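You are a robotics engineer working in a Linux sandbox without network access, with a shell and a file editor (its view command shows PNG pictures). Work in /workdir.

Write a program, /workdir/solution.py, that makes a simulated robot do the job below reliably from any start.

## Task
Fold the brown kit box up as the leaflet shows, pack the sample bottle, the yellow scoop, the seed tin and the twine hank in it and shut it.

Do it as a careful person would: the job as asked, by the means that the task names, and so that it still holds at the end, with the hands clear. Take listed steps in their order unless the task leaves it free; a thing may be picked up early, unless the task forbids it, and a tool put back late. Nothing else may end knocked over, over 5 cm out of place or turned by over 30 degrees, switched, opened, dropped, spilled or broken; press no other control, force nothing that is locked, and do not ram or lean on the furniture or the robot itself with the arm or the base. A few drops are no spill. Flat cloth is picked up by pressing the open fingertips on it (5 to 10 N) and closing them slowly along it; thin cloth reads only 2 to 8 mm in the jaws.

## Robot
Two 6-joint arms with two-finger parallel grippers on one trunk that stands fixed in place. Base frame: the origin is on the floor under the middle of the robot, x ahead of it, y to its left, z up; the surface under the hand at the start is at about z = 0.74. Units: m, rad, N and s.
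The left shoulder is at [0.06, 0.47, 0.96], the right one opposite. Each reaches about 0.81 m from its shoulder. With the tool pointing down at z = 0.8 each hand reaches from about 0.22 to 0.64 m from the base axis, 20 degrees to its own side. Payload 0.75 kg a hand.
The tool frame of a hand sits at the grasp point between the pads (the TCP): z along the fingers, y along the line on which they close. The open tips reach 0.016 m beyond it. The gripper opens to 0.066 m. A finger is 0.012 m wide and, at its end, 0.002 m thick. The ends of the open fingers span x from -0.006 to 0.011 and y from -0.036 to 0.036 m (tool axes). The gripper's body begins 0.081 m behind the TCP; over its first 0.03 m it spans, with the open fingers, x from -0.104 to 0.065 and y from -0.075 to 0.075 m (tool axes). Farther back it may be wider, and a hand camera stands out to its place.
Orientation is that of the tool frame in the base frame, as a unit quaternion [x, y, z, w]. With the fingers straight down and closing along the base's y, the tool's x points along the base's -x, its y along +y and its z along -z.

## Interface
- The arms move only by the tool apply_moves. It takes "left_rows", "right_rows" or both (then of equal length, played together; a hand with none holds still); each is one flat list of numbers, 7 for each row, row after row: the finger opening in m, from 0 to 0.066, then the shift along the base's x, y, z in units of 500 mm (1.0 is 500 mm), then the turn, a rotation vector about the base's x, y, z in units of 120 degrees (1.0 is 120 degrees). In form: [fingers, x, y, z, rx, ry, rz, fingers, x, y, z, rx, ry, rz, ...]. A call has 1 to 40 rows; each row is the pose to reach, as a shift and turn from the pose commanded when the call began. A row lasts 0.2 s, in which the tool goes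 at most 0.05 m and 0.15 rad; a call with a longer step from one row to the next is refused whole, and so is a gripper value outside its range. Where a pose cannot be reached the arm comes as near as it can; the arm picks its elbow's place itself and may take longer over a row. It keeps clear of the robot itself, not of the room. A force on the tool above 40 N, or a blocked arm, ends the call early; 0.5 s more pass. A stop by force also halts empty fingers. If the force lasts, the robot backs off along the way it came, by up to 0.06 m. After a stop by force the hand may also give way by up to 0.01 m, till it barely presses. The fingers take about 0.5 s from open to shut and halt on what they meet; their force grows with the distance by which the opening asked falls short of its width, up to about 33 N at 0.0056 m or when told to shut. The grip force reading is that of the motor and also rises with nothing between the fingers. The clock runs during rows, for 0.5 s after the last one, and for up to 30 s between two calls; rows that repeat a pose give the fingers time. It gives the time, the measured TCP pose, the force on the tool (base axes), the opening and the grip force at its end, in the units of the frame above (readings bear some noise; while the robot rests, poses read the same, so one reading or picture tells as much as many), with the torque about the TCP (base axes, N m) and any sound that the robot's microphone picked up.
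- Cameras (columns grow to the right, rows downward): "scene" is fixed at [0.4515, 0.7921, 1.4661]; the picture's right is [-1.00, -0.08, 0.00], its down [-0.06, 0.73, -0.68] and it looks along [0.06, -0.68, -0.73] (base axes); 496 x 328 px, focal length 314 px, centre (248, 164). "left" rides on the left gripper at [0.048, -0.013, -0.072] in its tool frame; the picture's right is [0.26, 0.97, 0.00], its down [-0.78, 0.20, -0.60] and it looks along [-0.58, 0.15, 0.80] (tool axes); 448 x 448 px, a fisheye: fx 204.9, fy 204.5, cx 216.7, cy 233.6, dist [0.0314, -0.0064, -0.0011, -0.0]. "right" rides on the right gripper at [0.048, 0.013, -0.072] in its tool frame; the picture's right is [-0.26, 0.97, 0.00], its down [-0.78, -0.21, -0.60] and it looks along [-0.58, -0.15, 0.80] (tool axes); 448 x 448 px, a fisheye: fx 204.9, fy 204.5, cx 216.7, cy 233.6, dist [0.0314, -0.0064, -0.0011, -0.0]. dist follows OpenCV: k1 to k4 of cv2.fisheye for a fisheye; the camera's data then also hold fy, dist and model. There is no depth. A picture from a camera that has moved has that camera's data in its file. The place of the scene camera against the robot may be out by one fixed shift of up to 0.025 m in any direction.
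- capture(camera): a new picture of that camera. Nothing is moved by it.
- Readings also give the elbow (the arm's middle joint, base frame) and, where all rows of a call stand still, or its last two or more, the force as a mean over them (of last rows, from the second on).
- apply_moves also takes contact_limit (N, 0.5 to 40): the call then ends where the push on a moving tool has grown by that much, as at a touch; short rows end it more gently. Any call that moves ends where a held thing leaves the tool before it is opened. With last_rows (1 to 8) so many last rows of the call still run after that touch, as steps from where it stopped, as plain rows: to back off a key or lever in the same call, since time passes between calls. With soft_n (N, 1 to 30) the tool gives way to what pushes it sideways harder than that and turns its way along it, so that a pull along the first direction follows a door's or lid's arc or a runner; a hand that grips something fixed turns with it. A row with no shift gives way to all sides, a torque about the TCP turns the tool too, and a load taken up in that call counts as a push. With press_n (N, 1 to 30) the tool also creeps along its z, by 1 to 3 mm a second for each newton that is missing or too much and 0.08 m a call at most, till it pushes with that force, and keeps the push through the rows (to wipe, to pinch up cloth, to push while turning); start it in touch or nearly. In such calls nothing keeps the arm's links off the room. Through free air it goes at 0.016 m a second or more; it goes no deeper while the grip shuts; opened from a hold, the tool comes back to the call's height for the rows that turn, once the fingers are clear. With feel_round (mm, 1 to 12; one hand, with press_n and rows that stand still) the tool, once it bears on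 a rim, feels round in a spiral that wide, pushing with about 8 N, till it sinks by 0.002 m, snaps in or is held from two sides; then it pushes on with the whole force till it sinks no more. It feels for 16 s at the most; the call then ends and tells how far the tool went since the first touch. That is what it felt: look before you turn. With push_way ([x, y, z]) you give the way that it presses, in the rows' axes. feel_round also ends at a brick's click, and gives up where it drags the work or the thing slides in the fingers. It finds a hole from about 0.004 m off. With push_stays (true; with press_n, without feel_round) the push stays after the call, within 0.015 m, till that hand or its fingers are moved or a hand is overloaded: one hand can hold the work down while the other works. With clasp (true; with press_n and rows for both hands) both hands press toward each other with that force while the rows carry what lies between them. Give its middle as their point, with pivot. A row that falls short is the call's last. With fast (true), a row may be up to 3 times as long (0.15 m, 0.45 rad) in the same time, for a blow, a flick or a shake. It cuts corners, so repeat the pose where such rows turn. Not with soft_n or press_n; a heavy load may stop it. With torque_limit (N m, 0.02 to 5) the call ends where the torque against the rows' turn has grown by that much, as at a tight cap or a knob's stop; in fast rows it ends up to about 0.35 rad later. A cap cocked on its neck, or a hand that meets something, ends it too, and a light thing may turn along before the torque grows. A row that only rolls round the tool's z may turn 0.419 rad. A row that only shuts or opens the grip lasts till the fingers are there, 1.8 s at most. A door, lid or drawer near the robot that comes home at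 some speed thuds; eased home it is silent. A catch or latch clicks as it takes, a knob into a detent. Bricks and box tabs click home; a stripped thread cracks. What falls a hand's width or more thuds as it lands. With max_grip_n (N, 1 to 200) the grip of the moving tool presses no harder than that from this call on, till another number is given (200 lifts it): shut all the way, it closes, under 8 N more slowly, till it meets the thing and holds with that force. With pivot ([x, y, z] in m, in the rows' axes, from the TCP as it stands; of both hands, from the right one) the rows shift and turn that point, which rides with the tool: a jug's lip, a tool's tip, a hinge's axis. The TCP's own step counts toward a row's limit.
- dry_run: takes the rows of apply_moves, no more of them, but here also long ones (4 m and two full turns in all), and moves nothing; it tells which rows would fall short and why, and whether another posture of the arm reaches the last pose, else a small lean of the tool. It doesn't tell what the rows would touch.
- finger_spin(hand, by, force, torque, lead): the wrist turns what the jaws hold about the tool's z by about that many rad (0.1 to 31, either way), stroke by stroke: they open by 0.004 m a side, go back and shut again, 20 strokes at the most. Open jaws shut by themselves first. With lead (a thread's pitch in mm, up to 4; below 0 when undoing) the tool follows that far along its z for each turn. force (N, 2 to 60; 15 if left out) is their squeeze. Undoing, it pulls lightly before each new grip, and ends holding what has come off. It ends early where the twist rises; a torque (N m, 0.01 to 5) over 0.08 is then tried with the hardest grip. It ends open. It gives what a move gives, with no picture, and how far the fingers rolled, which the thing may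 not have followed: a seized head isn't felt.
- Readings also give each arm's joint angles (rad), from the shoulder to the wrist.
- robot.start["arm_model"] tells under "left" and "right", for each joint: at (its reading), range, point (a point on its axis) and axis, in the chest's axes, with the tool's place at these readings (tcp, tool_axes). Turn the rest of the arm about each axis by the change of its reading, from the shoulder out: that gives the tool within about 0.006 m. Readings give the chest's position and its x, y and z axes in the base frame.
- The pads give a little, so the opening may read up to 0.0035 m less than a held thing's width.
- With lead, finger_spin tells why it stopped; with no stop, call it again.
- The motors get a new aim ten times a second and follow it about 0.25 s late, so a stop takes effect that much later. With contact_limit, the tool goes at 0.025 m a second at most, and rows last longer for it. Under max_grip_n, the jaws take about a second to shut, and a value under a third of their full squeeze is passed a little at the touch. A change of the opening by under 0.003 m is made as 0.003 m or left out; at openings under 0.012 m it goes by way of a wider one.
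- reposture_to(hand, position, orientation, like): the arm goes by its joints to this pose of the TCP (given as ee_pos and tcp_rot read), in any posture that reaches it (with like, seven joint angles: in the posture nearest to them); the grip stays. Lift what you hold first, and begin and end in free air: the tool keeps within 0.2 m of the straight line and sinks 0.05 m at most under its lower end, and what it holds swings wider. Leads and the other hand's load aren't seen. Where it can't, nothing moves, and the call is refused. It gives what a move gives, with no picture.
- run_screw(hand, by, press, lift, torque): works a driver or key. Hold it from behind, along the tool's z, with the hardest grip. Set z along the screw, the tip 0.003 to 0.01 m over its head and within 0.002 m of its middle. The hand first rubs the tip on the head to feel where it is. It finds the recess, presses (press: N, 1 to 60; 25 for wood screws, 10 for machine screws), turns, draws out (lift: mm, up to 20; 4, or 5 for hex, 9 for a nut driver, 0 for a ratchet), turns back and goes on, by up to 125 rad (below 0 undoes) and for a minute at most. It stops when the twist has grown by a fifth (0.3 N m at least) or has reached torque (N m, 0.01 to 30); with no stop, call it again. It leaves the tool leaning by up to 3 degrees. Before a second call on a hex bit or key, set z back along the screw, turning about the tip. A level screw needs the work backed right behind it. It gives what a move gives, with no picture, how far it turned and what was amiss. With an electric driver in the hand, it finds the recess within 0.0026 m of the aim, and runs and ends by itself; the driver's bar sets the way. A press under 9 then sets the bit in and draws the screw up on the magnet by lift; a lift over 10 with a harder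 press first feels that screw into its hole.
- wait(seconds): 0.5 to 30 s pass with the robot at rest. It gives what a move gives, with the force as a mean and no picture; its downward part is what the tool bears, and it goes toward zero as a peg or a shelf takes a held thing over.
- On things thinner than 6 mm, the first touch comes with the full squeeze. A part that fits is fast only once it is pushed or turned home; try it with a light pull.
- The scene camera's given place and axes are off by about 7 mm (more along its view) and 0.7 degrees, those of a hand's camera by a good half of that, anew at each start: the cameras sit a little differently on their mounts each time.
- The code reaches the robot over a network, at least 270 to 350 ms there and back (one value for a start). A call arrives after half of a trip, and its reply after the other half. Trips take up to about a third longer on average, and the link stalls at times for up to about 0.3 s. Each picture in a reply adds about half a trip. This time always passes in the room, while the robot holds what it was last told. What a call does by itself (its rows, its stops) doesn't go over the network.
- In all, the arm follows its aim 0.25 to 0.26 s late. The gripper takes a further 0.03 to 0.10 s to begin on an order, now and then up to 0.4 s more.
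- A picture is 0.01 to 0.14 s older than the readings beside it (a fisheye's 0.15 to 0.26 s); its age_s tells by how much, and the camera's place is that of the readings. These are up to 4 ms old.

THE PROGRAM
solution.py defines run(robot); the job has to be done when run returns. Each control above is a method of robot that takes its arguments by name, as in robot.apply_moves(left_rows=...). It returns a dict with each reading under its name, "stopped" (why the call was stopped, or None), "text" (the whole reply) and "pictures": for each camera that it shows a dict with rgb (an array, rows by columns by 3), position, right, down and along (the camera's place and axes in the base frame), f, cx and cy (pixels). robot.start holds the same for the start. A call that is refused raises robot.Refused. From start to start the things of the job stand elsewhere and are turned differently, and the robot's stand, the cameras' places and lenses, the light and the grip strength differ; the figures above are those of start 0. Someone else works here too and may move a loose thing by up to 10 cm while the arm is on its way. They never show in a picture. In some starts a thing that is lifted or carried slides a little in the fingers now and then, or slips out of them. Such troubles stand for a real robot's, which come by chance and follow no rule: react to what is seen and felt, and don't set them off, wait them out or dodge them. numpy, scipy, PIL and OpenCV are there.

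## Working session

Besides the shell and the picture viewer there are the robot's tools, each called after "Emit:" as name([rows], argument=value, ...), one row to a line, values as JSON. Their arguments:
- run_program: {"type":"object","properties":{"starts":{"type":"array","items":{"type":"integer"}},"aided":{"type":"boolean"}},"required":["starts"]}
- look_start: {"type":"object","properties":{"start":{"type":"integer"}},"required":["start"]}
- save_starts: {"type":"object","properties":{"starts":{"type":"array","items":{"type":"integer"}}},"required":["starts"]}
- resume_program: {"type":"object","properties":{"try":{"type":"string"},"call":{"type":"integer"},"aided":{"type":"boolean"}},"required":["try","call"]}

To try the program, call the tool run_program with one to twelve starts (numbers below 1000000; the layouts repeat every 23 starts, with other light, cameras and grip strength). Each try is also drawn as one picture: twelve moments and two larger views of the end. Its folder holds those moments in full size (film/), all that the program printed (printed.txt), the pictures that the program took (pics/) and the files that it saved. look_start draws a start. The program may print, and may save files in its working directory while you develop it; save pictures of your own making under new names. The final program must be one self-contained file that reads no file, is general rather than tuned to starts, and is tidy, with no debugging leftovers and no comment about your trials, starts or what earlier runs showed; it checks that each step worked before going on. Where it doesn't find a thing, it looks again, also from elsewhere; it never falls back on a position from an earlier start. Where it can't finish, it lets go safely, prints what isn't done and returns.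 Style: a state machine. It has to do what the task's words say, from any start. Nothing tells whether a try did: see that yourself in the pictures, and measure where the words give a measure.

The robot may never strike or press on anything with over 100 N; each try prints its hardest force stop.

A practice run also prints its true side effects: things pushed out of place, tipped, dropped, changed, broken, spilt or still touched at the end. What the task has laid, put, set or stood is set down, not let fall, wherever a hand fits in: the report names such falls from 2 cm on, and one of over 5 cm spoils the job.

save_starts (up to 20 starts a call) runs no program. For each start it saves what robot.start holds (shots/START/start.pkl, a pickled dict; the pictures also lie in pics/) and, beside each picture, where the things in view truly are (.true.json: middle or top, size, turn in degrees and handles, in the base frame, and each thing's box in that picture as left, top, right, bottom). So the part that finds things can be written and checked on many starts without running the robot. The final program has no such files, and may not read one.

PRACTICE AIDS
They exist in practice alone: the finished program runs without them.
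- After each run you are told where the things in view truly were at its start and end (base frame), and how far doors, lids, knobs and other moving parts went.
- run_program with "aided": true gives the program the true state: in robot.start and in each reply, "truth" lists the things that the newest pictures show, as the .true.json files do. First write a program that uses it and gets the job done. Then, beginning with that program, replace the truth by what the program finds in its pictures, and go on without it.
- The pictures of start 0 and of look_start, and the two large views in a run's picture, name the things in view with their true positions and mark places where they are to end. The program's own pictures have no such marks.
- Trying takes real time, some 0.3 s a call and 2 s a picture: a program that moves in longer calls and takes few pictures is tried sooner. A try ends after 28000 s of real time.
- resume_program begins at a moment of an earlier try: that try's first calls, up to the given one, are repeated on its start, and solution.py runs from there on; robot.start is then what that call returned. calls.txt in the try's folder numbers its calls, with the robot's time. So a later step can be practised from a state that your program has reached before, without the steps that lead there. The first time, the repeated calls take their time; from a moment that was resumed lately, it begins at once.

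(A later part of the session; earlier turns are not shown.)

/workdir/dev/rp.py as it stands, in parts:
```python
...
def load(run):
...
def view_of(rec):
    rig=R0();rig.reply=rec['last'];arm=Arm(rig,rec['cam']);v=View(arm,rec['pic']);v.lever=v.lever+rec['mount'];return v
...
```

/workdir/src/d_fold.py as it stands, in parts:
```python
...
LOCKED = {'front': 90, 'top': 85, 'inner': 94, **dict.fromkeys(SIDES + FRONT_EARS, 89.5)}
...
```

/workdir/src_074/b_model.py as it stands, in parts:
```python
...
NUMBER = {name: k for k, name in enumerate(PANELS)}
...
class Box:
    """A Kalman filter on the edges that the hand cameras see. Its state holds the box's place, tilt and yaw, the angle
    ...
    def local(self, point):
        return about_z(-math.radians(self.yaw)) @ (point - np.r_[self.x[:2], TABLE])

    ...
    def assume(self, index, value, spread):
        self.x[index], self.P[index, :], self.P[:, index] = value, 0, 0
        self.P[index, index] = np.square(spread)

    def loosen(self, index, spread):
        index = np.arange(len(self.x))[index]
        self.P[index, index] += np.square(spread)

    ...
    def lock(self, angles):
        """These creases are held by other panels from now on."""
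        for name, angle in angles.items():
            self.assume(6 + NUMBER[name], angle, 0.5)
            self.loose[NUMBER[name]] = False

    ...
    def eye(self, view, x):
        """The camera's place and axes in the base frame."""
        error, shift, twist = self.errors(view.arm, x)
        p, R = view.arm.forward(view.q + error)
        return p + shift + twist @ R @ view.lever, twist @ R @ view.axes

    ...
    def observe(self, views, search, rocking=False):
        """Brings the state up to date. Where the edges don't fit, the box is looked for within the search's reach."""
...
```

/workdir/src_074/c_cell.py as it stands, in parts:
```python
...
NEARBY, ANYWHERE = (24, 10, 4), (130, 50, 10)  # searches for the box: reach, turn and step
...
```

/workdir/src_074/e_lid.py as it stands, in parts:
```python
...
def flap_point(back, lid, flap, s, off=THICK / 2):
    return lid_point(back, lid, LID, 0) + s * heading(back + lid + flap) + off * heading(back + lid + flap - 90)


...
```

```bash
cd /workdir && grep -n "push_over" runs/074_start46/det.txt | head -3; awk '/push_over/{f=1} f' runs/074_start46/det.txt | grep -v "^   c.*travel" | cut -c1-170 | head -90
```

```text
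489:   c471 push_over l -45,166,171 -45,229,153 e0 F11/-0 g66.0/66/0 
490: #118 push_over  379,206,-17 d-3,1,1 t0 0.1s
491:   c473 push_over l -46,13,146 -45,79,146 e2 F14/-3 g66.0/66/0 L6 lbe89
   c471 push_over l -45,166,171 -45,229,153 e0 F11/-0 g66.0/66/0 
 #118 push_over  379,206,-17 d-3,1,1 t0 0.1s
   c473 push_over l -46,13,146 -45,79,146 e2 F14/-3 g66.0/66/0 L6 lbe89
   c474 push_over l -46,-70,142 -45,-14,107 e1 F3/2 g66.0/66/0 L53
   c475 push_over r 24,-106,97 24,-84,118 e3 F11/-6 g30.4/30/0 
   c476 push_over l -46,-79,127 -46,-23,93 e1 F2/1 g66.0/66/0 L63
 #119 push_over  378,204,-17 d-4,0,-0 t0 B=36(+59) L=63 flap=47(-10) lbe=89 0.5s
push_over  c470 t1070+19 L=63 lbe=89 
   c478 take_over r 25,-73,86 25,-51,107 e5 F17/1 g30.4/30/0 L64 flap53
   c479 take_over l -45,22,157 -44,78,123 e1 F13/-5 g66.0/66/0 
   c480 take_over l 59,99,87 -7,99,86 e1 F14/1 g66.0/66/0 B90 rbe90
 #120 take_over  379,203,-17 d-3,-1,0 t0 B=90 flap=53(-12) rbe=90(-4) 0.5s
   c482 take_over l 59,74,31 -7,74,31 e1 F8/-2 g66.0/66/0 
 #121 take_over  380,205,-17 d-2,1,0 t0 0.1s
take_over  c477 t1088+14 B=90 L=64 rbe=90(-4) flap=53 
   c484 squeeze l 58,64,30 -8,64,30 e3 F10/-2 g66.0/66/0 L70 flap65 mv1,-9
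   c484 squeeze r 23,-81,66 23,-59,87 e2 F11/2 g30.4/30/0 
 #122 squeeze  376,195,-17 d-4,-0,0 t0 L=70 flap=65(+7) 0.4s
squeeze  22,76 p1.9 c483 t1103+3 B=91 L=70 flap=65(+7) 
   c486 squeeze l 61,74,30 -5,73,30 e6 F13/-2 g66.0/66/0 B88 flap68
   c486 squeeze r 26,-69,72 26,-47,93 e3 F14/1 g30.4/30/0 
 #123 squeeze  376,193,-17 d-4,0,0 t0 B=88(+4) flap=68(+8) 0.4s
squeeze  22,90 p2.6 c485 t1106+3 B=88(+4) L=70(-4) flap=68(+8) 
   c488 squeeze l 62,74,29 -4,73,28 e16 F16/-4 g66.0/66/0 B84 L73 mv-0,-3
   c488 squeeze r 26,-66,72 26,-45,93 e4 F7/6 g29.7/30/0 
 #124 squeeze  374,191,-17 d-5,1,-1 t0 B=84(+7) L=73(-7) flap=69(+14) 0.5s
squeeze  22,98 p3.5 c487 t1109+3 B=84(+7) L=73(-7) flap=69(+14) 
   c490 squeeze l 64,75,28 -2,74,27 e24 F23/-2 g66.0/66/0 L76 flap65
   c490 squeeze r 28,-69,65 28,-48,85 e5 F13/4 g29.4/30/0 
 #125 squeeze  373,188,-16 d-7,0,0 t0 B=85(+8) L=76(-8) flap=65(+16) 0.4s
squeeze  22,104 p4.3 c489 t1112+3 B=85(+8) L=76(-8) flap=65(+16) 
   c492 squeeze l 64,65,27 -2,64,27 e22 F23/-8 g66.0/66/0 L69 flap88 mv2,-17
   c492 squeeze r 31,-56,96 31,-36,118 e29 F21/16 g29.4/30/0 
 #126 squeeze  375,172,-16 d-3,1,-1 t10 B=83(+8) L=69(-10) flap=88(+8) 0.4s
squeeze  22,106 p5.4 c491 t1115+3 B=83(+8) L=69(-10) flap=88(+8) 
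   c494 squeeze l 59,82,26 -7,82,26 e25 F25/-4 g66.0/66/0 L76 flap83
   c494 squeeze r 24,-44,86 24,-24,108 e35 F34/18 g29.7/30/0 
 #127 squeeze  398,171,-15 d20,-1,-0 t14 L=76(-8) flap=83(+28) 1.8s
squeeze  22,104 p5.7 c493 t1118+3 B=85(+6) L=76(-8) flap=83(+28) 
  ! stopped in row 4 (right hand): the force on the tool passed its limit at 49 N (the reading
   c496 squeeze l 38,82,26 -28,81,25 e0 F4/0 g66.0/66/0 L69 flap78 mv2,9
   c496 squeeze r 3,-52,79 3,-32,101 e0 F12/1 g30.0/30/0 
squeeze  9,110 p5.7 c495 t1122+4 B=85(+6) L=76(-8) flap=83(+28) TROUBLE stopped in row 4 (right hand): the force on the tool
tuck  c483 t1103+23 B=85(+6) L=76(-8) flap=83(+28) TROUBLE stopped in row 4 (right hand): the force on the tool
RECOVER stopped in row 4 (right hand): the force on the to
   c497 rise l 36,78,115 -30,77,115 e5 F8/-8 g66.0/66/0 flap66 mv-1,6
   c498 rise r 2,-60,94 2,-25,133 e5 F6/-6 g52.1/52/0 B72 L60 flap50
   c500 overlook l 36,78,177 -30,78,177 e4 F8/-8 g66.0/66/0 B51 L44 flap48 rbe86 lbe87
   c502 overlook l -51,25,169 -28,87,169 e5 F15/-1 g66.0/66/0 
 #128 survey  379,187,-14 d-3,-0,-0 t0 B=51(-12) L=45(+14) flap=48(+77) rbe=86 1.1s
survey  c499 t1134+5 B=51(-12) L=45(+14) rbe=86 flap=48(+77) 
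   c504 carry l -120,26,71 -84,26,71 e1 F7/6 g36.3/36/0 mv-3,2
 #129 carry  379,189,-12 d-1,-1,1 t0 flap=48(+80) 0.4s
   c506 carry l -104,25,28 -103,25,28 e3 F8/6 g1.7/0/33 
   c507 carry l -118,26,74 -83,26,74 e2 F10/-9 g35.6/36/0 mv-2,16
 #130 carry  380,207,-16 d-1,1,1 t0 flap=48(+80) 0.4s
carry  c503 t1138+14 
   c509 rise l -131,24,181 -73,24,181 e3 F9/-9 g57.8/58/0 
   c512 hold_down r 46,-63,93 17,-56,93 e4 F6/4 g30.4/30/0 
 #131 hold_down  379,207,-16 d-2,1,1 t0 flap=48(+80) 0.1s
   c514 hold_down r 45,-64,50 16,-57,50 e1 F21/20 g30.4/30/0 T88 I91
hold_down  c503 t1138+29 
   c515 push_over l -46,31,224 -46,97,221 e1 F12/-4 g65.7/66/0 
 #132 push_over  379,206,-16 d-2,0,1 t0 T=88 I=91 flap=48(+83) 0.1s
   c517 push_over l -46,-55,148 -47,5,122 e3 F5/5 g66.0/66/0 L57
   c518 push_over l -45,-71,140 -45,-15,105 e1 F1/0 g66.0/66/0 L65
   c519 push_over r 24,-106,98 24,-84,119 e2 F18/-6 g30.4/30/0 
   c520 push_over l -47,-79,128 -47,-23,93 e2 F5/2 g66.0/66/0 L70
 #133 push_over  378,206,-17 d-4,0,0 t0 B=50(+42) L=70(-7) flap=48(+56) 0.5s
push_over  c514 t1167+17 T=88 I=91 L=70(-7) 
   c522 take_over r 27,-53,71 27,-31,92 e3 F5/-0 g30.4/30/0 L78 flap52 mv-3,13
   c523 take_over l -43,19,160 -43,75,126 e3 F12/-4 g65.7/66/0 
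   c524 take_over l 57,99,86 -8,99,86 e1 F12/2 g65.7/66/0 B85 rbe89
 #134 take_over  378,214,-13 d-4,-5,-0 t0 B=85 L=78 flap=52(+55) rbe=89 0.5s
   c526 take_over l 58,76,32 -7,76,32 e3 F5/2 g65.7/66/0 lbe89
 #135 take_over  380,219,-13 d-2,1,0 t0 flap=53(+49) lbe=89 0.1s
take_over  c521 t1184+14 B=85 L=78 lbe=89 rbe=89 flap=53(+49) 
   c528 squeeze l 59,65,32 -7,66,32 e3 F4/2 g65.7/66/0 B90 L82 flap57
   c528 squeeze r 23,-74,47 24,-52,69 e2 F5/-0 g30.4/30/1 
 #136 squeeze  379,215,-13 d-2,-2,0 t0 B=90 L=82 flap=57(+35) 0.4s
squeeze  9,102 p1.0 c527 t1199+3 B=90 L=82 flap=57(+35) 
   c530 tuck l 60,69,32 -6,70,32 e3 F1/1 g65.7/66/0 flap53
   c530 tuck r 22,-76,42 23,-54,63 e8 F4/-1 g30.4/30/1 
   c531 tuck l 58,99,98 -8,99,97 e1 F9/-8 g65.7/66/0 
 #137 tuck  378,215,-12 d-3,-1,1 t0 flap=53(+38) 0.1s
tuck  c527 t1199+8 B=91 L=82 flap=53(+38) 
   c533 press l -45,-25,88 -45,-24,87 e2 F14/-3 g2.0/2/0 
   c534 press l -46,-30,57 -46,-29,56 e2 F7/5 g1.7/2/0 flap50
   c535 press r 25,-121,85 25,-96,103 e2 F20/-5 g30.4/30/0 L83 flap47
   c536 press l -44,-32,50 -44,-30,49 e3 F9/9 g2.0/2/0 L87 flap14
```

```bash
cd /workdir && cat dev/rp.py && echo ---- && cat fk/n5.py && echo ---- && grep -l "take_over" runs/0[67]*/out.txt
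```

```text
# replay helpers for logs of the src/ program
import pickle,glob,sys,os,numpy as np
G={'__name__':'rp'}
for f in sorted(glob.glob('/workdir/src/[a-g]_*.py')): exec(compile(open(f).read(),f,'exec'),G)
globals().update({k:v for k,v in G.items() if not k.startswith('__')})
np.set_printoptions(precision=1,suppress=True,linewidth=200)
TR={'front':'front wall','top':'wall top','inner':'inner wall','back':'back wall','lid':'lid','flap':'lid flap',**{n:n.replace('wing','lid wing') for n in PANELS if ' ' in n}}
def short(k): return ''.join(w[0] for w in k.split()) if ' ' in k else {'front':'F','top':'T','inner':'I','back':'B','lid':'L'}.get(k,k)
class R0: pass
def load(run):
    L=pickle.load(open(f'/workdir/runs/{run}/log.pkl','rb'));T={};last=None
    for rec in L:
        if rec['pic']['rgb'].ndim<3: rec['pic']['rgb']=np.ascontiguousarray(cv2.imdecode(rec['pic']['rgb'],1)[...,::-1])
        now={t['name'].replace('brown kit box ',''):t for t in rec['truth'] or []};T.update(now);rec['T']=dict(T);rec['fresh']=set(now)
        b=now.get('brown kit box');rec['box']=None
        if b: rec['box']=(b['centre'][0]*1000,b['centre'][1]*1000,b['yaw'],b.get('tilt',0))
        elif 'inside top' in now:
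            t=now['inside top'];y=np.radians(t['yaw']);rec['box']=(t['centre'][0]*1000+1.5*np.sin(y),t['centre'][1]*1000-1.5*np.cos(y),t['yaw'],t.get('tilt',0))
        rec['box']=last=rec['box'] or last
        rec['ang']={k:T[w]['now'] for k,w in TR.items() if w in T}
    return L
def view_of(rec):
    rig=R0();rig.reply=rec['last'];arm=Arm(rig,rec['cam']);v=View(arm,rec['pic']);v.lever=v.lever+rec['mount'];return v
def true_x(rec,x):
    x=x.copy();x[:2]=rec['box'][:2];x[2:5]=TABLE,0,0;x[5]+=wrap(rec['box'][2]-x[5])
    for k,a in rec['ang'].items(): x[6+NUMBER[k]]=a
    return x
def draw(v,box,x,scale=2,colour=(0,255,0),im=None):
    if im is None: im=cv2.resize(v.rgb[...,::-1],None,fx=scale,fy=scale,interpolation=cv2.INTER_CUBIC)
    rows,px,n,kind=box.edges(v,x)
    for p,k in zip(px,kind): cv2.circle(im,tuple(np.int32((p+0.5)*scale)),1,colour,-1)
    return im
----
# back wall and lid on the replica
import sys,io,contextlib;sys.path.insert(0,'/workdir/fk')
from new import *
from multiprocessing import Pool
def one(a,verbose=0):
    how,M,mu,mut,(c,yaw),seed,back=a
    with contextlib.redirect_stdout(io.StringIO()) as f:
        G=make(f'p{os.getpid()}',c=c,yaw=yaw,M=M,mu=mu,mut=mut,sets=dict(side=88,fear=88,bear=85,wing=88,front=90,top=90,inner=90,flap=47,back=back),click=True,seed=seed)
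        getattr(G['Shutting'],'HOW',{}).update(how);G['NOISE']=0.8*(seed>0);G['BIAS']=[{},dict(back=2,lid=-2),dict(back=-1,lid=2,flap=-2),dict(lid=-2,flap=2)][seed%4]
        fk=G['fake'];G['OPT']['lid']=lambda:f"t{G['TRUE']['brown kit box']['tilt']} "+fk.contacts();fk.m.body_mass[fk.m.body('base').id]+=how.get('mass',0.1)*(back>0)
        job=G['Job'](G['Tap'](fk));cell=job.cell;G['CELL'].append(cell);cell.look(cell.left);cell.board=G['Place'](450-250j,0,750);cell.box.lock({'front':90})
        job.find_things=job.raise_back;job.pack=job.shut_lid;job.PATIENCE=2
        job.run()
    A=fk.angles();pk=fk.peak[OLD['IDX']['flap']-1]
    if verbose: print(f.getvalue(),open('out.txt').read())
    if verbose>1: print(open('det.txt').read())
    if how.get('v'): return '\n'+' '.join(f'{f}/{180-int(b)-int(l)}' for b,l,f in re.findall(r'squeeze r .* B=(\d+) L=(\d+) flap=(\d+)',open('det.txt').read()))+f' peak {pk:.0f}'
    return f"{180-A['back']-A['lid']:.0f}/{pk:.0f}"+'!'*fk.stops+'r'*open('out.txt').read().count('RECOVER')
PL=[((0.38,0.205),-16),((0.37,0.21),-21),((0.39,0.2),-11)]
def study(hows,n=8):
    with Pool(2) as pool:
        for how in hows: print(how,*pool.map(one,[(how,(1.0,1.3,0.8,1.15)[k%4],how.get("mu",0.6),(0.6,0.8)[k//4%2],PL[k%3],k,35) for k in range(n)]),flush=True)
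if __name__=='__main__': exec(sys.argv[1])
----
runs/072_start23/out.txt
runs/072_start24/out.txt
runs/072_start25/out.txt
runs/072_start28/out.txt
runs/074_start46/out.txt
runs/074_start49/out.txt
runs/074_start50/out.txt
runs/074_start51/out.txt
```

```bash
cd /workdir && for s in 49 50 51; do echo == $s; awk '/push_over/{f=1} f' runs/074_start$s/det.txt | grep -E "^ #|c[0-9]+ (squeeze|take_over|tuck) r|c[0-9]+ press l" | cut -c1-130 | sed 's/g30[^ ]* //; s/g29[^ ]* //'; done
```

```text
== 49
 #142 push_over  380,209,-16 d-0,-2,0 t0 0.1s
 #143 push_over  379,209,-16 d-1,-0,-1 t0 B=15(+75) L=61 flap=46(-7) rbe=89(-6) lbe=90(-7) 0.5s
   c545 take_over r 26,-67,94 26,-45,115 e3 F3/2 L63 flap50
 #144 take_over  378,207,-15 d-2,-2,-0 t0 B=91 flap=50(-6) 0.4s
 #145 take_over  377,208,-16 d-3,-1,-1 t0 0.1s
   c551 squeeze r 27,-72,74 27,-51,95 e5 F4/2 
 #146 squeeze  376,200,-16 d-2,-2,-1 t0 L=68 flap=70(+5) 0.5s
   c553 squeeze r 27,-63,75 27,-42,97 e3 F5/2 
 #147 squeeze  374,197,-16 d-3,-1,-1 t0 flap=80(+4) 0.4s
   c555 squeeze r 27,-60,75 27,-38,96 e7 F11/3 
 #148 squeeze  373,192,-16 d-2,-1,-1 t0 flap=94 0.4s
   c557 squeeze r 27,-58,66 26,-36,87 e3 F3/1 
 #149 squeeze  372,188,-16 d-2,-1,-1 t0 flap=103 0.5s
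   c559 squeeze r 26,-55,64 26,-33,85 e3 F2/0 
 #150 squeeze  371,185,-16 d-3,-1,-0 t0 flap=110 0.4s
   c561 squeeze r 26,-56,46 26,-35,67 e3 F4/3 
 #151 squeeze  370,182,-16 d-3,-1,-1 t0 L=78 0.4s
   c563 tuck r 25,-56,47 25,-35,68 e4 F4/2 
 #152 tuck  370,181,-16 d-2,-1,-0 t0 flap=103 0.1s
   c566 press l -46,-21,94 -46,-20,93 e2 F11/-6 g1.3/2/0 L83 flap96
   c567 press l -48,-29,63 -48,-28,63 e3 F9/-2 g1.3/2/0 
   c569 press l -47,-32,46 -47,-30,45 e2 F5/0 g1.3/2/0 L93 flap87
   c570 press l -43,-42,121 -43,18,93 e4 F8/-6 g66.0/66/0 
 #154 press  369,175,-18 d-1,-0,0 t0 B=87 L=93 flap=87 rbe=90(-13) lbe=89(-7) 1.9s
== 50
 #124 push_over  377,204,-15 d-1,-6,-1 t0 0.1s
 #125 push_over  377,203,-15 d-0,-6,-1 t0 B=34(+59) L=61 lbe=89(-6) 0.5s
   c497 take_over r 25,-68,92 25,-46,113 e3 F6/2 L64 flap48
 #126 take_over  377,202,-15 d0,-7,-1 t0 B=90 L=64 flap=48 rbe=90(-5) 0.5s
 #127 take_over  377,203,-15 d0,-6,-1 t0 0.1s
   c503 squeeze r 24,-75,72 24,-53,94 e2 F2/1 
 #128 squeeze  374,193,-15 d-1,-8,-1 t0 L=69 flap=67(+4) 0.4s
   c505 squeeze r 25,-63,78 25,-41,99 e1 F6/1 
 #129 squeeze  373,189,-15 d-1,-6,-2 t0 B=88 flap=80 0.4s
   c507 squeeze r 24,-60,72 24,-38,93 e1 F5/2 
 #130 squeeze  371,185,-15 d-1,-5,-2 t0 flap=92 0.5s
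   c509 squeeze r 25,-57,68 25,-35,89 e1 F5/0 
 #131 squeeze  369,179,-15 d-2,-6,-1 t0 flap=102 0.4s
   c511 squeeze r 26,-57,47 27,-36,67 e2 F3/1 
 #132 squeeze  369,177,-15 d-1,-6,-1 t0 B=90 L=78 flap=103(+11) 0.4s
   c513 tuck r 25,-59,47 25,-38,68 e3 F3/3 
 #133 tuck  367,175,-15 d-2,-6,-1 t0 B=86(+6) L=83(-7) flap=91(+22) 0.1s
   c516 press l -46,-22,94 -46,-21,93 e2 F13/-4 g2.0/2/0 
   c517 press l -46,-30,63 -46,-28,62 e2 F1/-1 g2.0/2/0 L85
   c519 press l -47,-31,44 -47,-29,44 e4 F2/-1 g2.0/2/0 L95 flap85
   c520 press l -42,-42,120 -42,18,92 e3 F8/-6 g66.1/66/0 
 #135 press  367,167,-17 d-1,-6,-1 t0 L=95 flap=85 rbe=89(-14) lbe=89(-11) 2.0s
== 51
 #118 push_over  379,209,-16 d-7,2,1 t0 I=88(+6) 0.1s
 #119 push_over  378,208,-17 d-8,2,0 t0 I=88(+6) B=33(+59) L=61 flap=46(-8) lbe=89(-6) 0.5s
   c481 take_over r 25,-66,96 25,-44,117 e5 F9/1 flap49
 #120 take_over  379,207,-16 d-7,1,1 t0 I=88(+6) B=90 flap=49(-7) rbe=90(-5) 0.5s
 #121 take_over  379,207,-16 d-7,1,1 t0 I=88(+6) 0.1s
   c487 squeeze r 23,-74,71 23,-52,92 e3 F11/0 
 #122 squeeze  377,200,-16 d-6,1,-0 t0 I=88(+6) L=70 flap=66 0.5s
   c489 squeeze r 23,-67,72 23,-45,93 e3 F5/2 
 #123 squeeze  375,193,-16 d-6,2,-0 t0 I=88(+6) flap=83 0.4s
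   c491 squeeze r 23,-62,69 23,-40,90 e2 F6/2 
 #124 squeeze  373,190,-16 d-7,2,-0 t0 I=88(+6) flap=89 0.5s
   c493 squeeze r 24,-55,73 24,-33,95 e4 F4/1 
 #125 squeeze  371,181,-16 d-6,3,1 t0 I=88(+6) B=84 flap=106 0.4s
   c495 squeeze r 23,-54,44 23,-33,65 e5 F3/1 
 #126 squeeze  370,179,-16 d-7,2,1 t0 I=88(+6) B=90 L=78 flap=110(+8) 0.5s
   c497 tuck r 24,-56,45 24,-35,65 e5 F8/4 
 #127 tuck  368,177,-16 d-8,2,1 t0 I=88(+6) B=86(+5) L=83(-6) flap=100(+17) 0.1s
   c500 press l -45,-22,93 -45,-19,92 e0 F15/-5 g2.7/2/0 
   c501 press l -45,-30,64 -45,-28,63 e2 F3/3 g2.7/2/0 
   c503 press l -46,-33,46 -46,-31,45 e2 F3/0 g2.7/2/0 L94 flap85
   c504 press l -44,-41,119 -45,19,91 e2 F8/-8 g66.0/66/0 
 #129 press  369,172,-18 d-6,3,0 t0 T=91(-6) I=88(+6) L=94 flap=85 rbe=90(-14) lbe=89(-11) 2.0s
```

```bash
cd /workdir/dev && cat > t_lid1.py <<'E'
from rp import *
for run in '072_start23 072_start24 072_start25 072_start28 074_start46 074_start49 074_start50 074_start51'.split():
    L=load(run);out=[]
    k=[i for i,r in enumerate(L) if r['tag']=='push_over' and r['cam']=='right'][0];r=L[k];v=view_of(r)
    for sp in (3,1,0.3):
        b=Box();b.x=r['x0'].copy();b.P=r['P0'].copy();b.doubts=dict(r['doubts']);b.lock({n:b[n] for n in LOCKED})
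        b.assume(6+NUMBER['back'],90.5,sp)
        if sp<3: b.loose[NUMBER['back']]=False
        b.observe([v],NEARBY)
        # the knuckle and the flap's point at 22 in the camera's frame: estimate only
        out.append(f"B{b['back']:.0f} L{b['lid']-r['ang']['lid']:+.0f} f{b['flap']-r['ang']['flap']:+.0f} z{flap_point(b['back'],b['lid'],b['flap'],22)[1]-flap_point(90.5,r['ang']['lid'],r['ang']['flap'],22)[1]:+.0f} hand{(b.local(b.eye(v,b.x)[0]))[1:].round()}")
    print(run,' | '.join(out))
E
python t_lid1.py
```

```text
072_start23 B93 L-3 f-8 z+3 hand[-148.  188.] | B91 L+0 f-6 z+1 hand[-148.  188.] | B91 L+1 f-7 z+1 hand[-148.  188.]
072_start24 B94 L-4 f+0 z+2 hand[-146.  181.] | B91 L-0 f-4 z+1 hand[-146.  181.] | B91 L+0 f-4 z+1 hand[-146.  181.]
072_start25 B92 L-2 f-2 z+2 hand[-147.  175.] | B91 L+0 f-5 z+1 hand[-147.  175.] | B91 L+0 f-5 z+1 hand[-147.  175.]
072_start28 B101 L-15 f+23 z+1 hand[-144.  174.] | B91 L-2 f+19 z-4 hand[-146.  175.] | B91 L-1 f+22 z-5 hand[-146.  175.]
074_start46 B93 L+0 f+13 z-12 hand[-140.  173.] | B91 L+3 f+7 z-12 hand[-141.  174.] | B91 L+4 f+6 z-12 hand[-141.  174.]
074_start49 B90 L+2 f-14 z+2 hand[-145.  181.] | B90 L+1 f-13 z+2 hand[-145.  181.] | B90 L+1 f-12 z+2 hand[-145.  181.]
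074_start50 B95 L-6 f+4 z+2 hand[-144.  178.] | B91 L+3 f+1 z-10 hand[-145.  178.] | B91 L-0 f-2 z+1 hand[-144.  178.]
074_start51 B92 L-1 f-12 z+3 hand[-149.  186.] | B91 L+0 f-11 z+2 hand[-148.  186.] | B91 L+1 f-10 z+2 hand[-148.  186.]
```

```bash
cd /workdir/dev && cat show.py && python show.py 074_start46:119 074_start46:121 074_start46:124
```

```text
# show.py run:i ... : pictures with the tracker's state (red) and the truth (green)
from rp import *
ims=[];C={}
for a in sys.argv[1:]:
    run,i=a.split(':');L=C.setdefault(run,None) or load(run);C[run]=L;rec=L[int(i)];v=view_of(rec);b=Box();x=rec['x']
    im=draw(v,b,x,1.5,(0,0,255));xt=x.copy()
    for k,t in rec['ang'].items(): xt[6+NUMBER[k]]=t
    im=draw(v,b,xt,1.5,(0,255,0),im);cv2.putText(im,a[4:]+' '+rec['tag'],(5,20),0,0.6,(255,255,255),2);ims.append(im[40:560,60:620])
while len(ims)%2: ims.append(ims[0]*0)
cv2.imwrite('/workdir/v/a.png',np.vstack([np.hstack(ims[i:i+2]) for i in range(0,len(ims),2)]))
```

View /workdir/v/a.png

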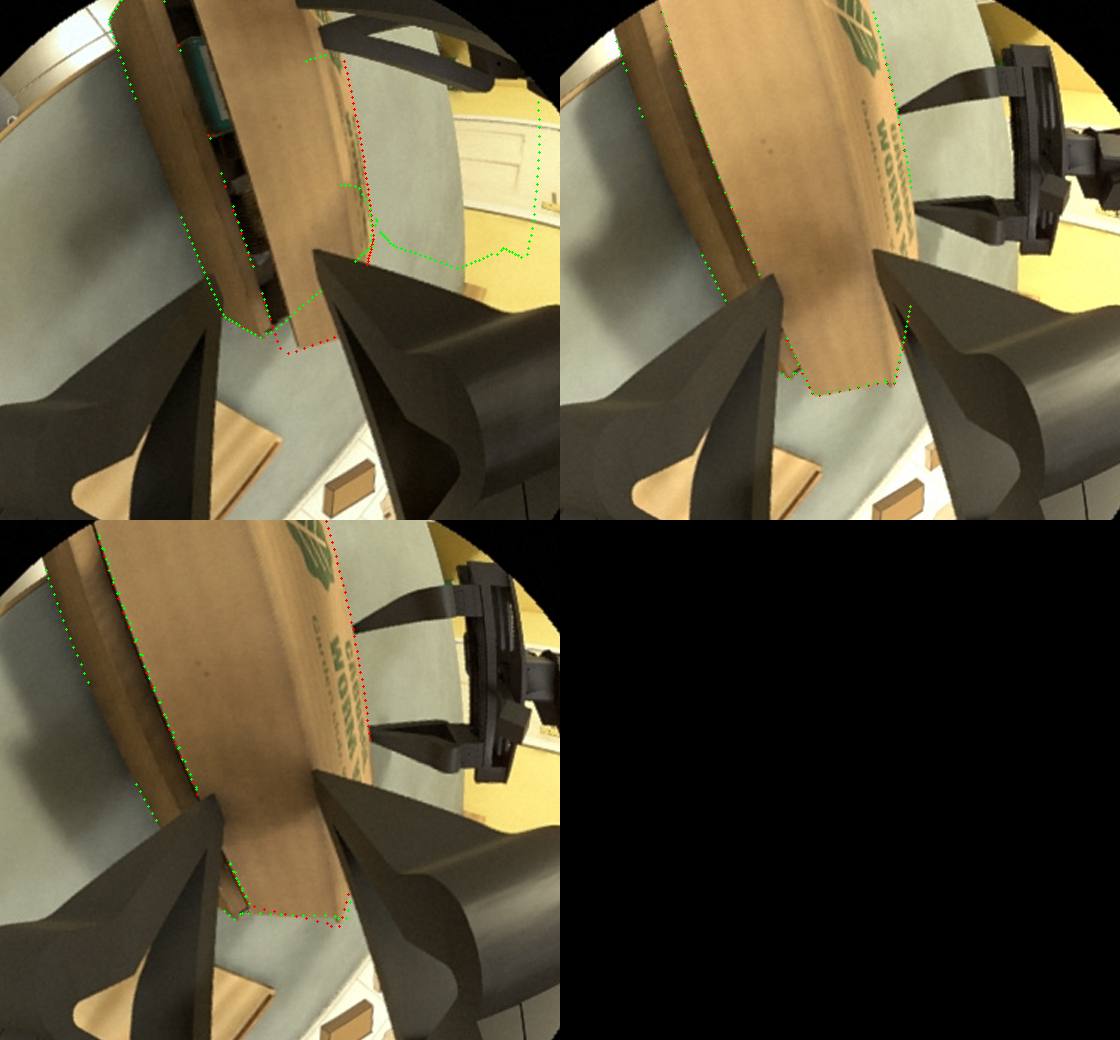

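```bash
cd /workdir/dev && cat > t_lid2.py <<'E'
from rp import *
import rp
from multiprocessing import Pool
RUNS='072_start23 072_start24 072_start25 072_start28 074_start46 074_start49 074_start50 074_start51'.split()
def one(a):
    run,mode=a
    L=load(run);out=[];k=[i for i,r in enumerate(L) if r['tag']=='push_over' and r['cam']=='right'][0]
    b=Box();b.x=L[k]['x0'].copy();b.P=L[k]['P0'].copy();b.lock({n:b[n] for n in LOCKED})
    for j,r in enumerate(L[k:k+9]):
        if r['tag'] not in('push_over','take_over','squeeze'): break
        v=view_of(r)
        if 'm' in mode:
            parts=cv2.connectedComponents(v.hidden)[1];v.hidden=np.uint8(np.isin(parts,np.r_[parts[0],parts[-1],parts[:,0],parts[:,-1]])&(parts>0))
        b.seen_from={v.arm:r['seen'].get(r['cam'],v.q)}
        if j:
            b.x[:2]+=r['x0'][:2]-L[k+j-1]['x'][:2]
            if r['tag']=='squeeze': b.loosen([0,1,5],[3,3,1.5])
        b.doubts=dict(r['doubts'])
        if b.doubts:
            for n,s in zip(('back','lid','flap'),(3,4,6)): b.assume(6+NUMBER[n],r['x0'][6+NUMBER[n]],s)
            if 'b' in mode:
                d=b['back']-90;b.assume(6+NUMBER['back'],90,1 if r['tag']!='squeeze' else 2);b.loose[NUMBER['back']]=False
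                b.doubts={'lid':[dict(c,lid=c['lid']+d) for c in b.doubts['lid']]}
        try: b.observe([v],NEARBY,r['rocking'])
        except Lost: out.append('LOST');continue
        A=r['ang'];B=A['back'] if A['back']>70 else 90.5
        out.append(f"{b['back']-B:+.0f}{b['back']+b['lid']-B-A['lid']:+.0f}{b['flap']-A['flap']:+.0f}")
    return run[-2:]+' '+' '.join(f'{o:9s}' for o in out)
if __name__=='__main__':
  with Pool(2) as p:
    for mode in sys.argv[1:]: print(mode,*p.map(one,[(r,mode) for r in RUNS]),sep='\n')
E
python t_lid2.py - m mb
```

```text
-
23 +2+0-8    +0-1-8    +2-1-5    +3-1+1    +3-0+3    +3-1+2    +3-1+1    +2-1-1    +1-1+25  
24 +5-3+10   +1-1+10   +1-0-0    +2+0+2    +2-1+1    +2-1+1    +2-1+1    +2-0+8   
25 +3-1+2    +0-2+2    +1+0-2    +3+3+6    +2+0+3    +2-1+2    +1-0+1    +1-0+7   
28 +9-4+23   +0-1+30   +1-0+2    +3+3+5    +1-1+1    +2-1+2    +4-1+2    +1-0+9   
46 +5+3-7    +0-2-12   +1-0+0    +4+3+9    +7+0+14   +6-2+30   +5+0+11   +8-2+6    +8-1+34  
49 +1-0-4    +0-1-6    +1-1-4    +4+2+5    +4-0+4    +3-1+2    +1-0+0    +1-1+0    +1-1-2   
50 +2-1-2    +1-2+1    +1-0-2    +1+0+0    +2-1+3    +2-0+1    +1-1+1    +1-0+11  
51 +2-0-5    +1+0-7    +1-0-3    +2+2+2    +2-0+2    +2-0+2    +2-1+2    +1-0+8   
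m
23 +3-0-7    +0-1-8    +2-1-5    +4+2+7    +3-0+4    +3-1+2    +3-1+1    +0-9+14   +1-1+25  
24 +5-3+10   +1-1+10   +1-0+0    +2+1+3    +2-0+2    +1-1+0    +2-1+1    +2-0+8   
25 +3-1+2    +0-2+2    +1-0-2    +3+3+6    +2+0+2    +2-1+2    +1-0+1    +1-0+7   
28 +2-1-1    +0-1+10   +1-0-1    +1+1+0    +1-1+1    +2-1+2    +4-1+2    -0-0-5   
46 +1-1-1    +0-1-12   +1-0+0    +4+3+9    +3+0+3    +5-2+29   +6+0+12   +9-2+11   +6-2+29  
49 +3-1+3    +0-1-6    +1-1-4    +4+2+5    +4-0+5    +3-1+2    +1-0+0    +1-1-0    +1-1-2   
50 +3-2+4    +1-1+1    +1-0-2    +1+0+0    +2-1+2    +2-0+1    +1-1+1    +1-0+11  
51 +2+0-8    +1-1-7    +1-0-3    +1+0+1    +2-0+3    +1-1+2    +2-1+2    +1-1+8   
mb
23 +0+1-6    +0-1-8    +1-1-5    +2-0-1    +2-0+2    +2-1+1    +2-1+0    +1-0+10   +1-1+25  
24 -0-2+21   +0-1+10   +1-0-1    +2-0+2    +2-1+1    +1-1+0    +1-1+1    +2-0+8   
25 +0-0-2    +0-2+2    +1-0-2    +2+1+3    +2+0+3    +2-1+2    +2-0+2    +1-0+7   
28 -0+0-4    -0-1+5    +0-0-2    +0+0-3    +1-1+1    +2-1+2    +5-2+3    +1-0-5   
46 +0-0+0    +0-2-12   +0-0-0    +2-1+1    +2+0+2    +6+4+2    +6+1+13   +7-2+4    +5-1+29  
49 +0-0-2    -0-1-6    +0-0-3    +1+0+2    +1+0+1    +1-1+1    +0-1-1    +1-1-0    +0-1-3   
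50 +0-0+0    +0-2+1    +1-0-2    +1+0-0    +1-1+2    +2-0+1    +2-1+2    +1-0+11  
51 +0+0-8    +0-1-7    +1-0-3    +1+0-1    +2-0+2    +1-1+1    +2-1+2    +1-1-0   
```

```bash
cd /workdir/dev && cat replay.py
```

```text
# replays a log through the present tracker; the box's place is loosened as given
from rp import *
import time
def replay(run,show=0):
    L=load(run);b=Box();arms={};errs=[];prev=None
    for i,rec in enumerate(L):
        if 'x' not in rec: continue
        v=view_of(rec);arms.setdefault(rec['cam'],v.arm).rig.reply=rec['last'];v.arm=arms[rec['cam']]
        if prev is not None:
            d=rec['x0'][[0,1,5]]-prev['x'][[0,1,5]]
            if abs(d).max()>1 and rec['box']: b.moved(complex(*rec['box'][:2])+4,b.yaw+d[2],6)
            elif rec['tag'] in('leave','lift','fold_up','roll','survey'):
                mv=complex(*rec['box'][:2])-complex(*prev['box'][:2]) if rec['box'] and prev['box'] else 0
                b.moved(b.centre+mv*0.7,b.yaw,5)
        b.doubts=dict(rec['doubts']);x,P=b.x.copy(),b.P.copy();msg=''
        try: b.observe([v],rec['search'],rec['rocking'])
        except Lost: msg='LOST'
        if rec['rocking']: b.x[b.CREASES.stop:],b.P=x[b.CREASES.stop:],P;b.loosen([0,1,5],[3,3,1])
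        prev=rec
        if rec['box']:
            d=b.centre-complex(*rec['box'][:2]);bad={short(k):round(b[k]-a) for k,a in rec['ang'].items() if abs(b[k]-a)>6 and TR[k] in rec['fresh'] and k not in('top','inner')}
            if not rec['rocking']: errs.append([abs(d),max([0]+[abs(b[k]-rec['ang'][k]) for k in SIDES if TR[k] in rec['fresh']])])
            if show and (bad or msg or i%10==0): print(i,rec['tag'],msg,f'{d.real:.0f},{d.imag:.0f}',bad,b.x[b.ARMS['left'][:6]] if i%10==0 else '')
    print(run,len(errs),np.percentile(errs,[50,90,100],axis=0).T.tolist().__repr__()[:0],np.percentile(errs,[50,90,100],axis=0).T.ravel(),b.x[b.ARMS['left'][:6]])
if __name__=='__main__':
    for run in sys.argv[1:]: replay(run,int(os.environ.get('V',0)))
```

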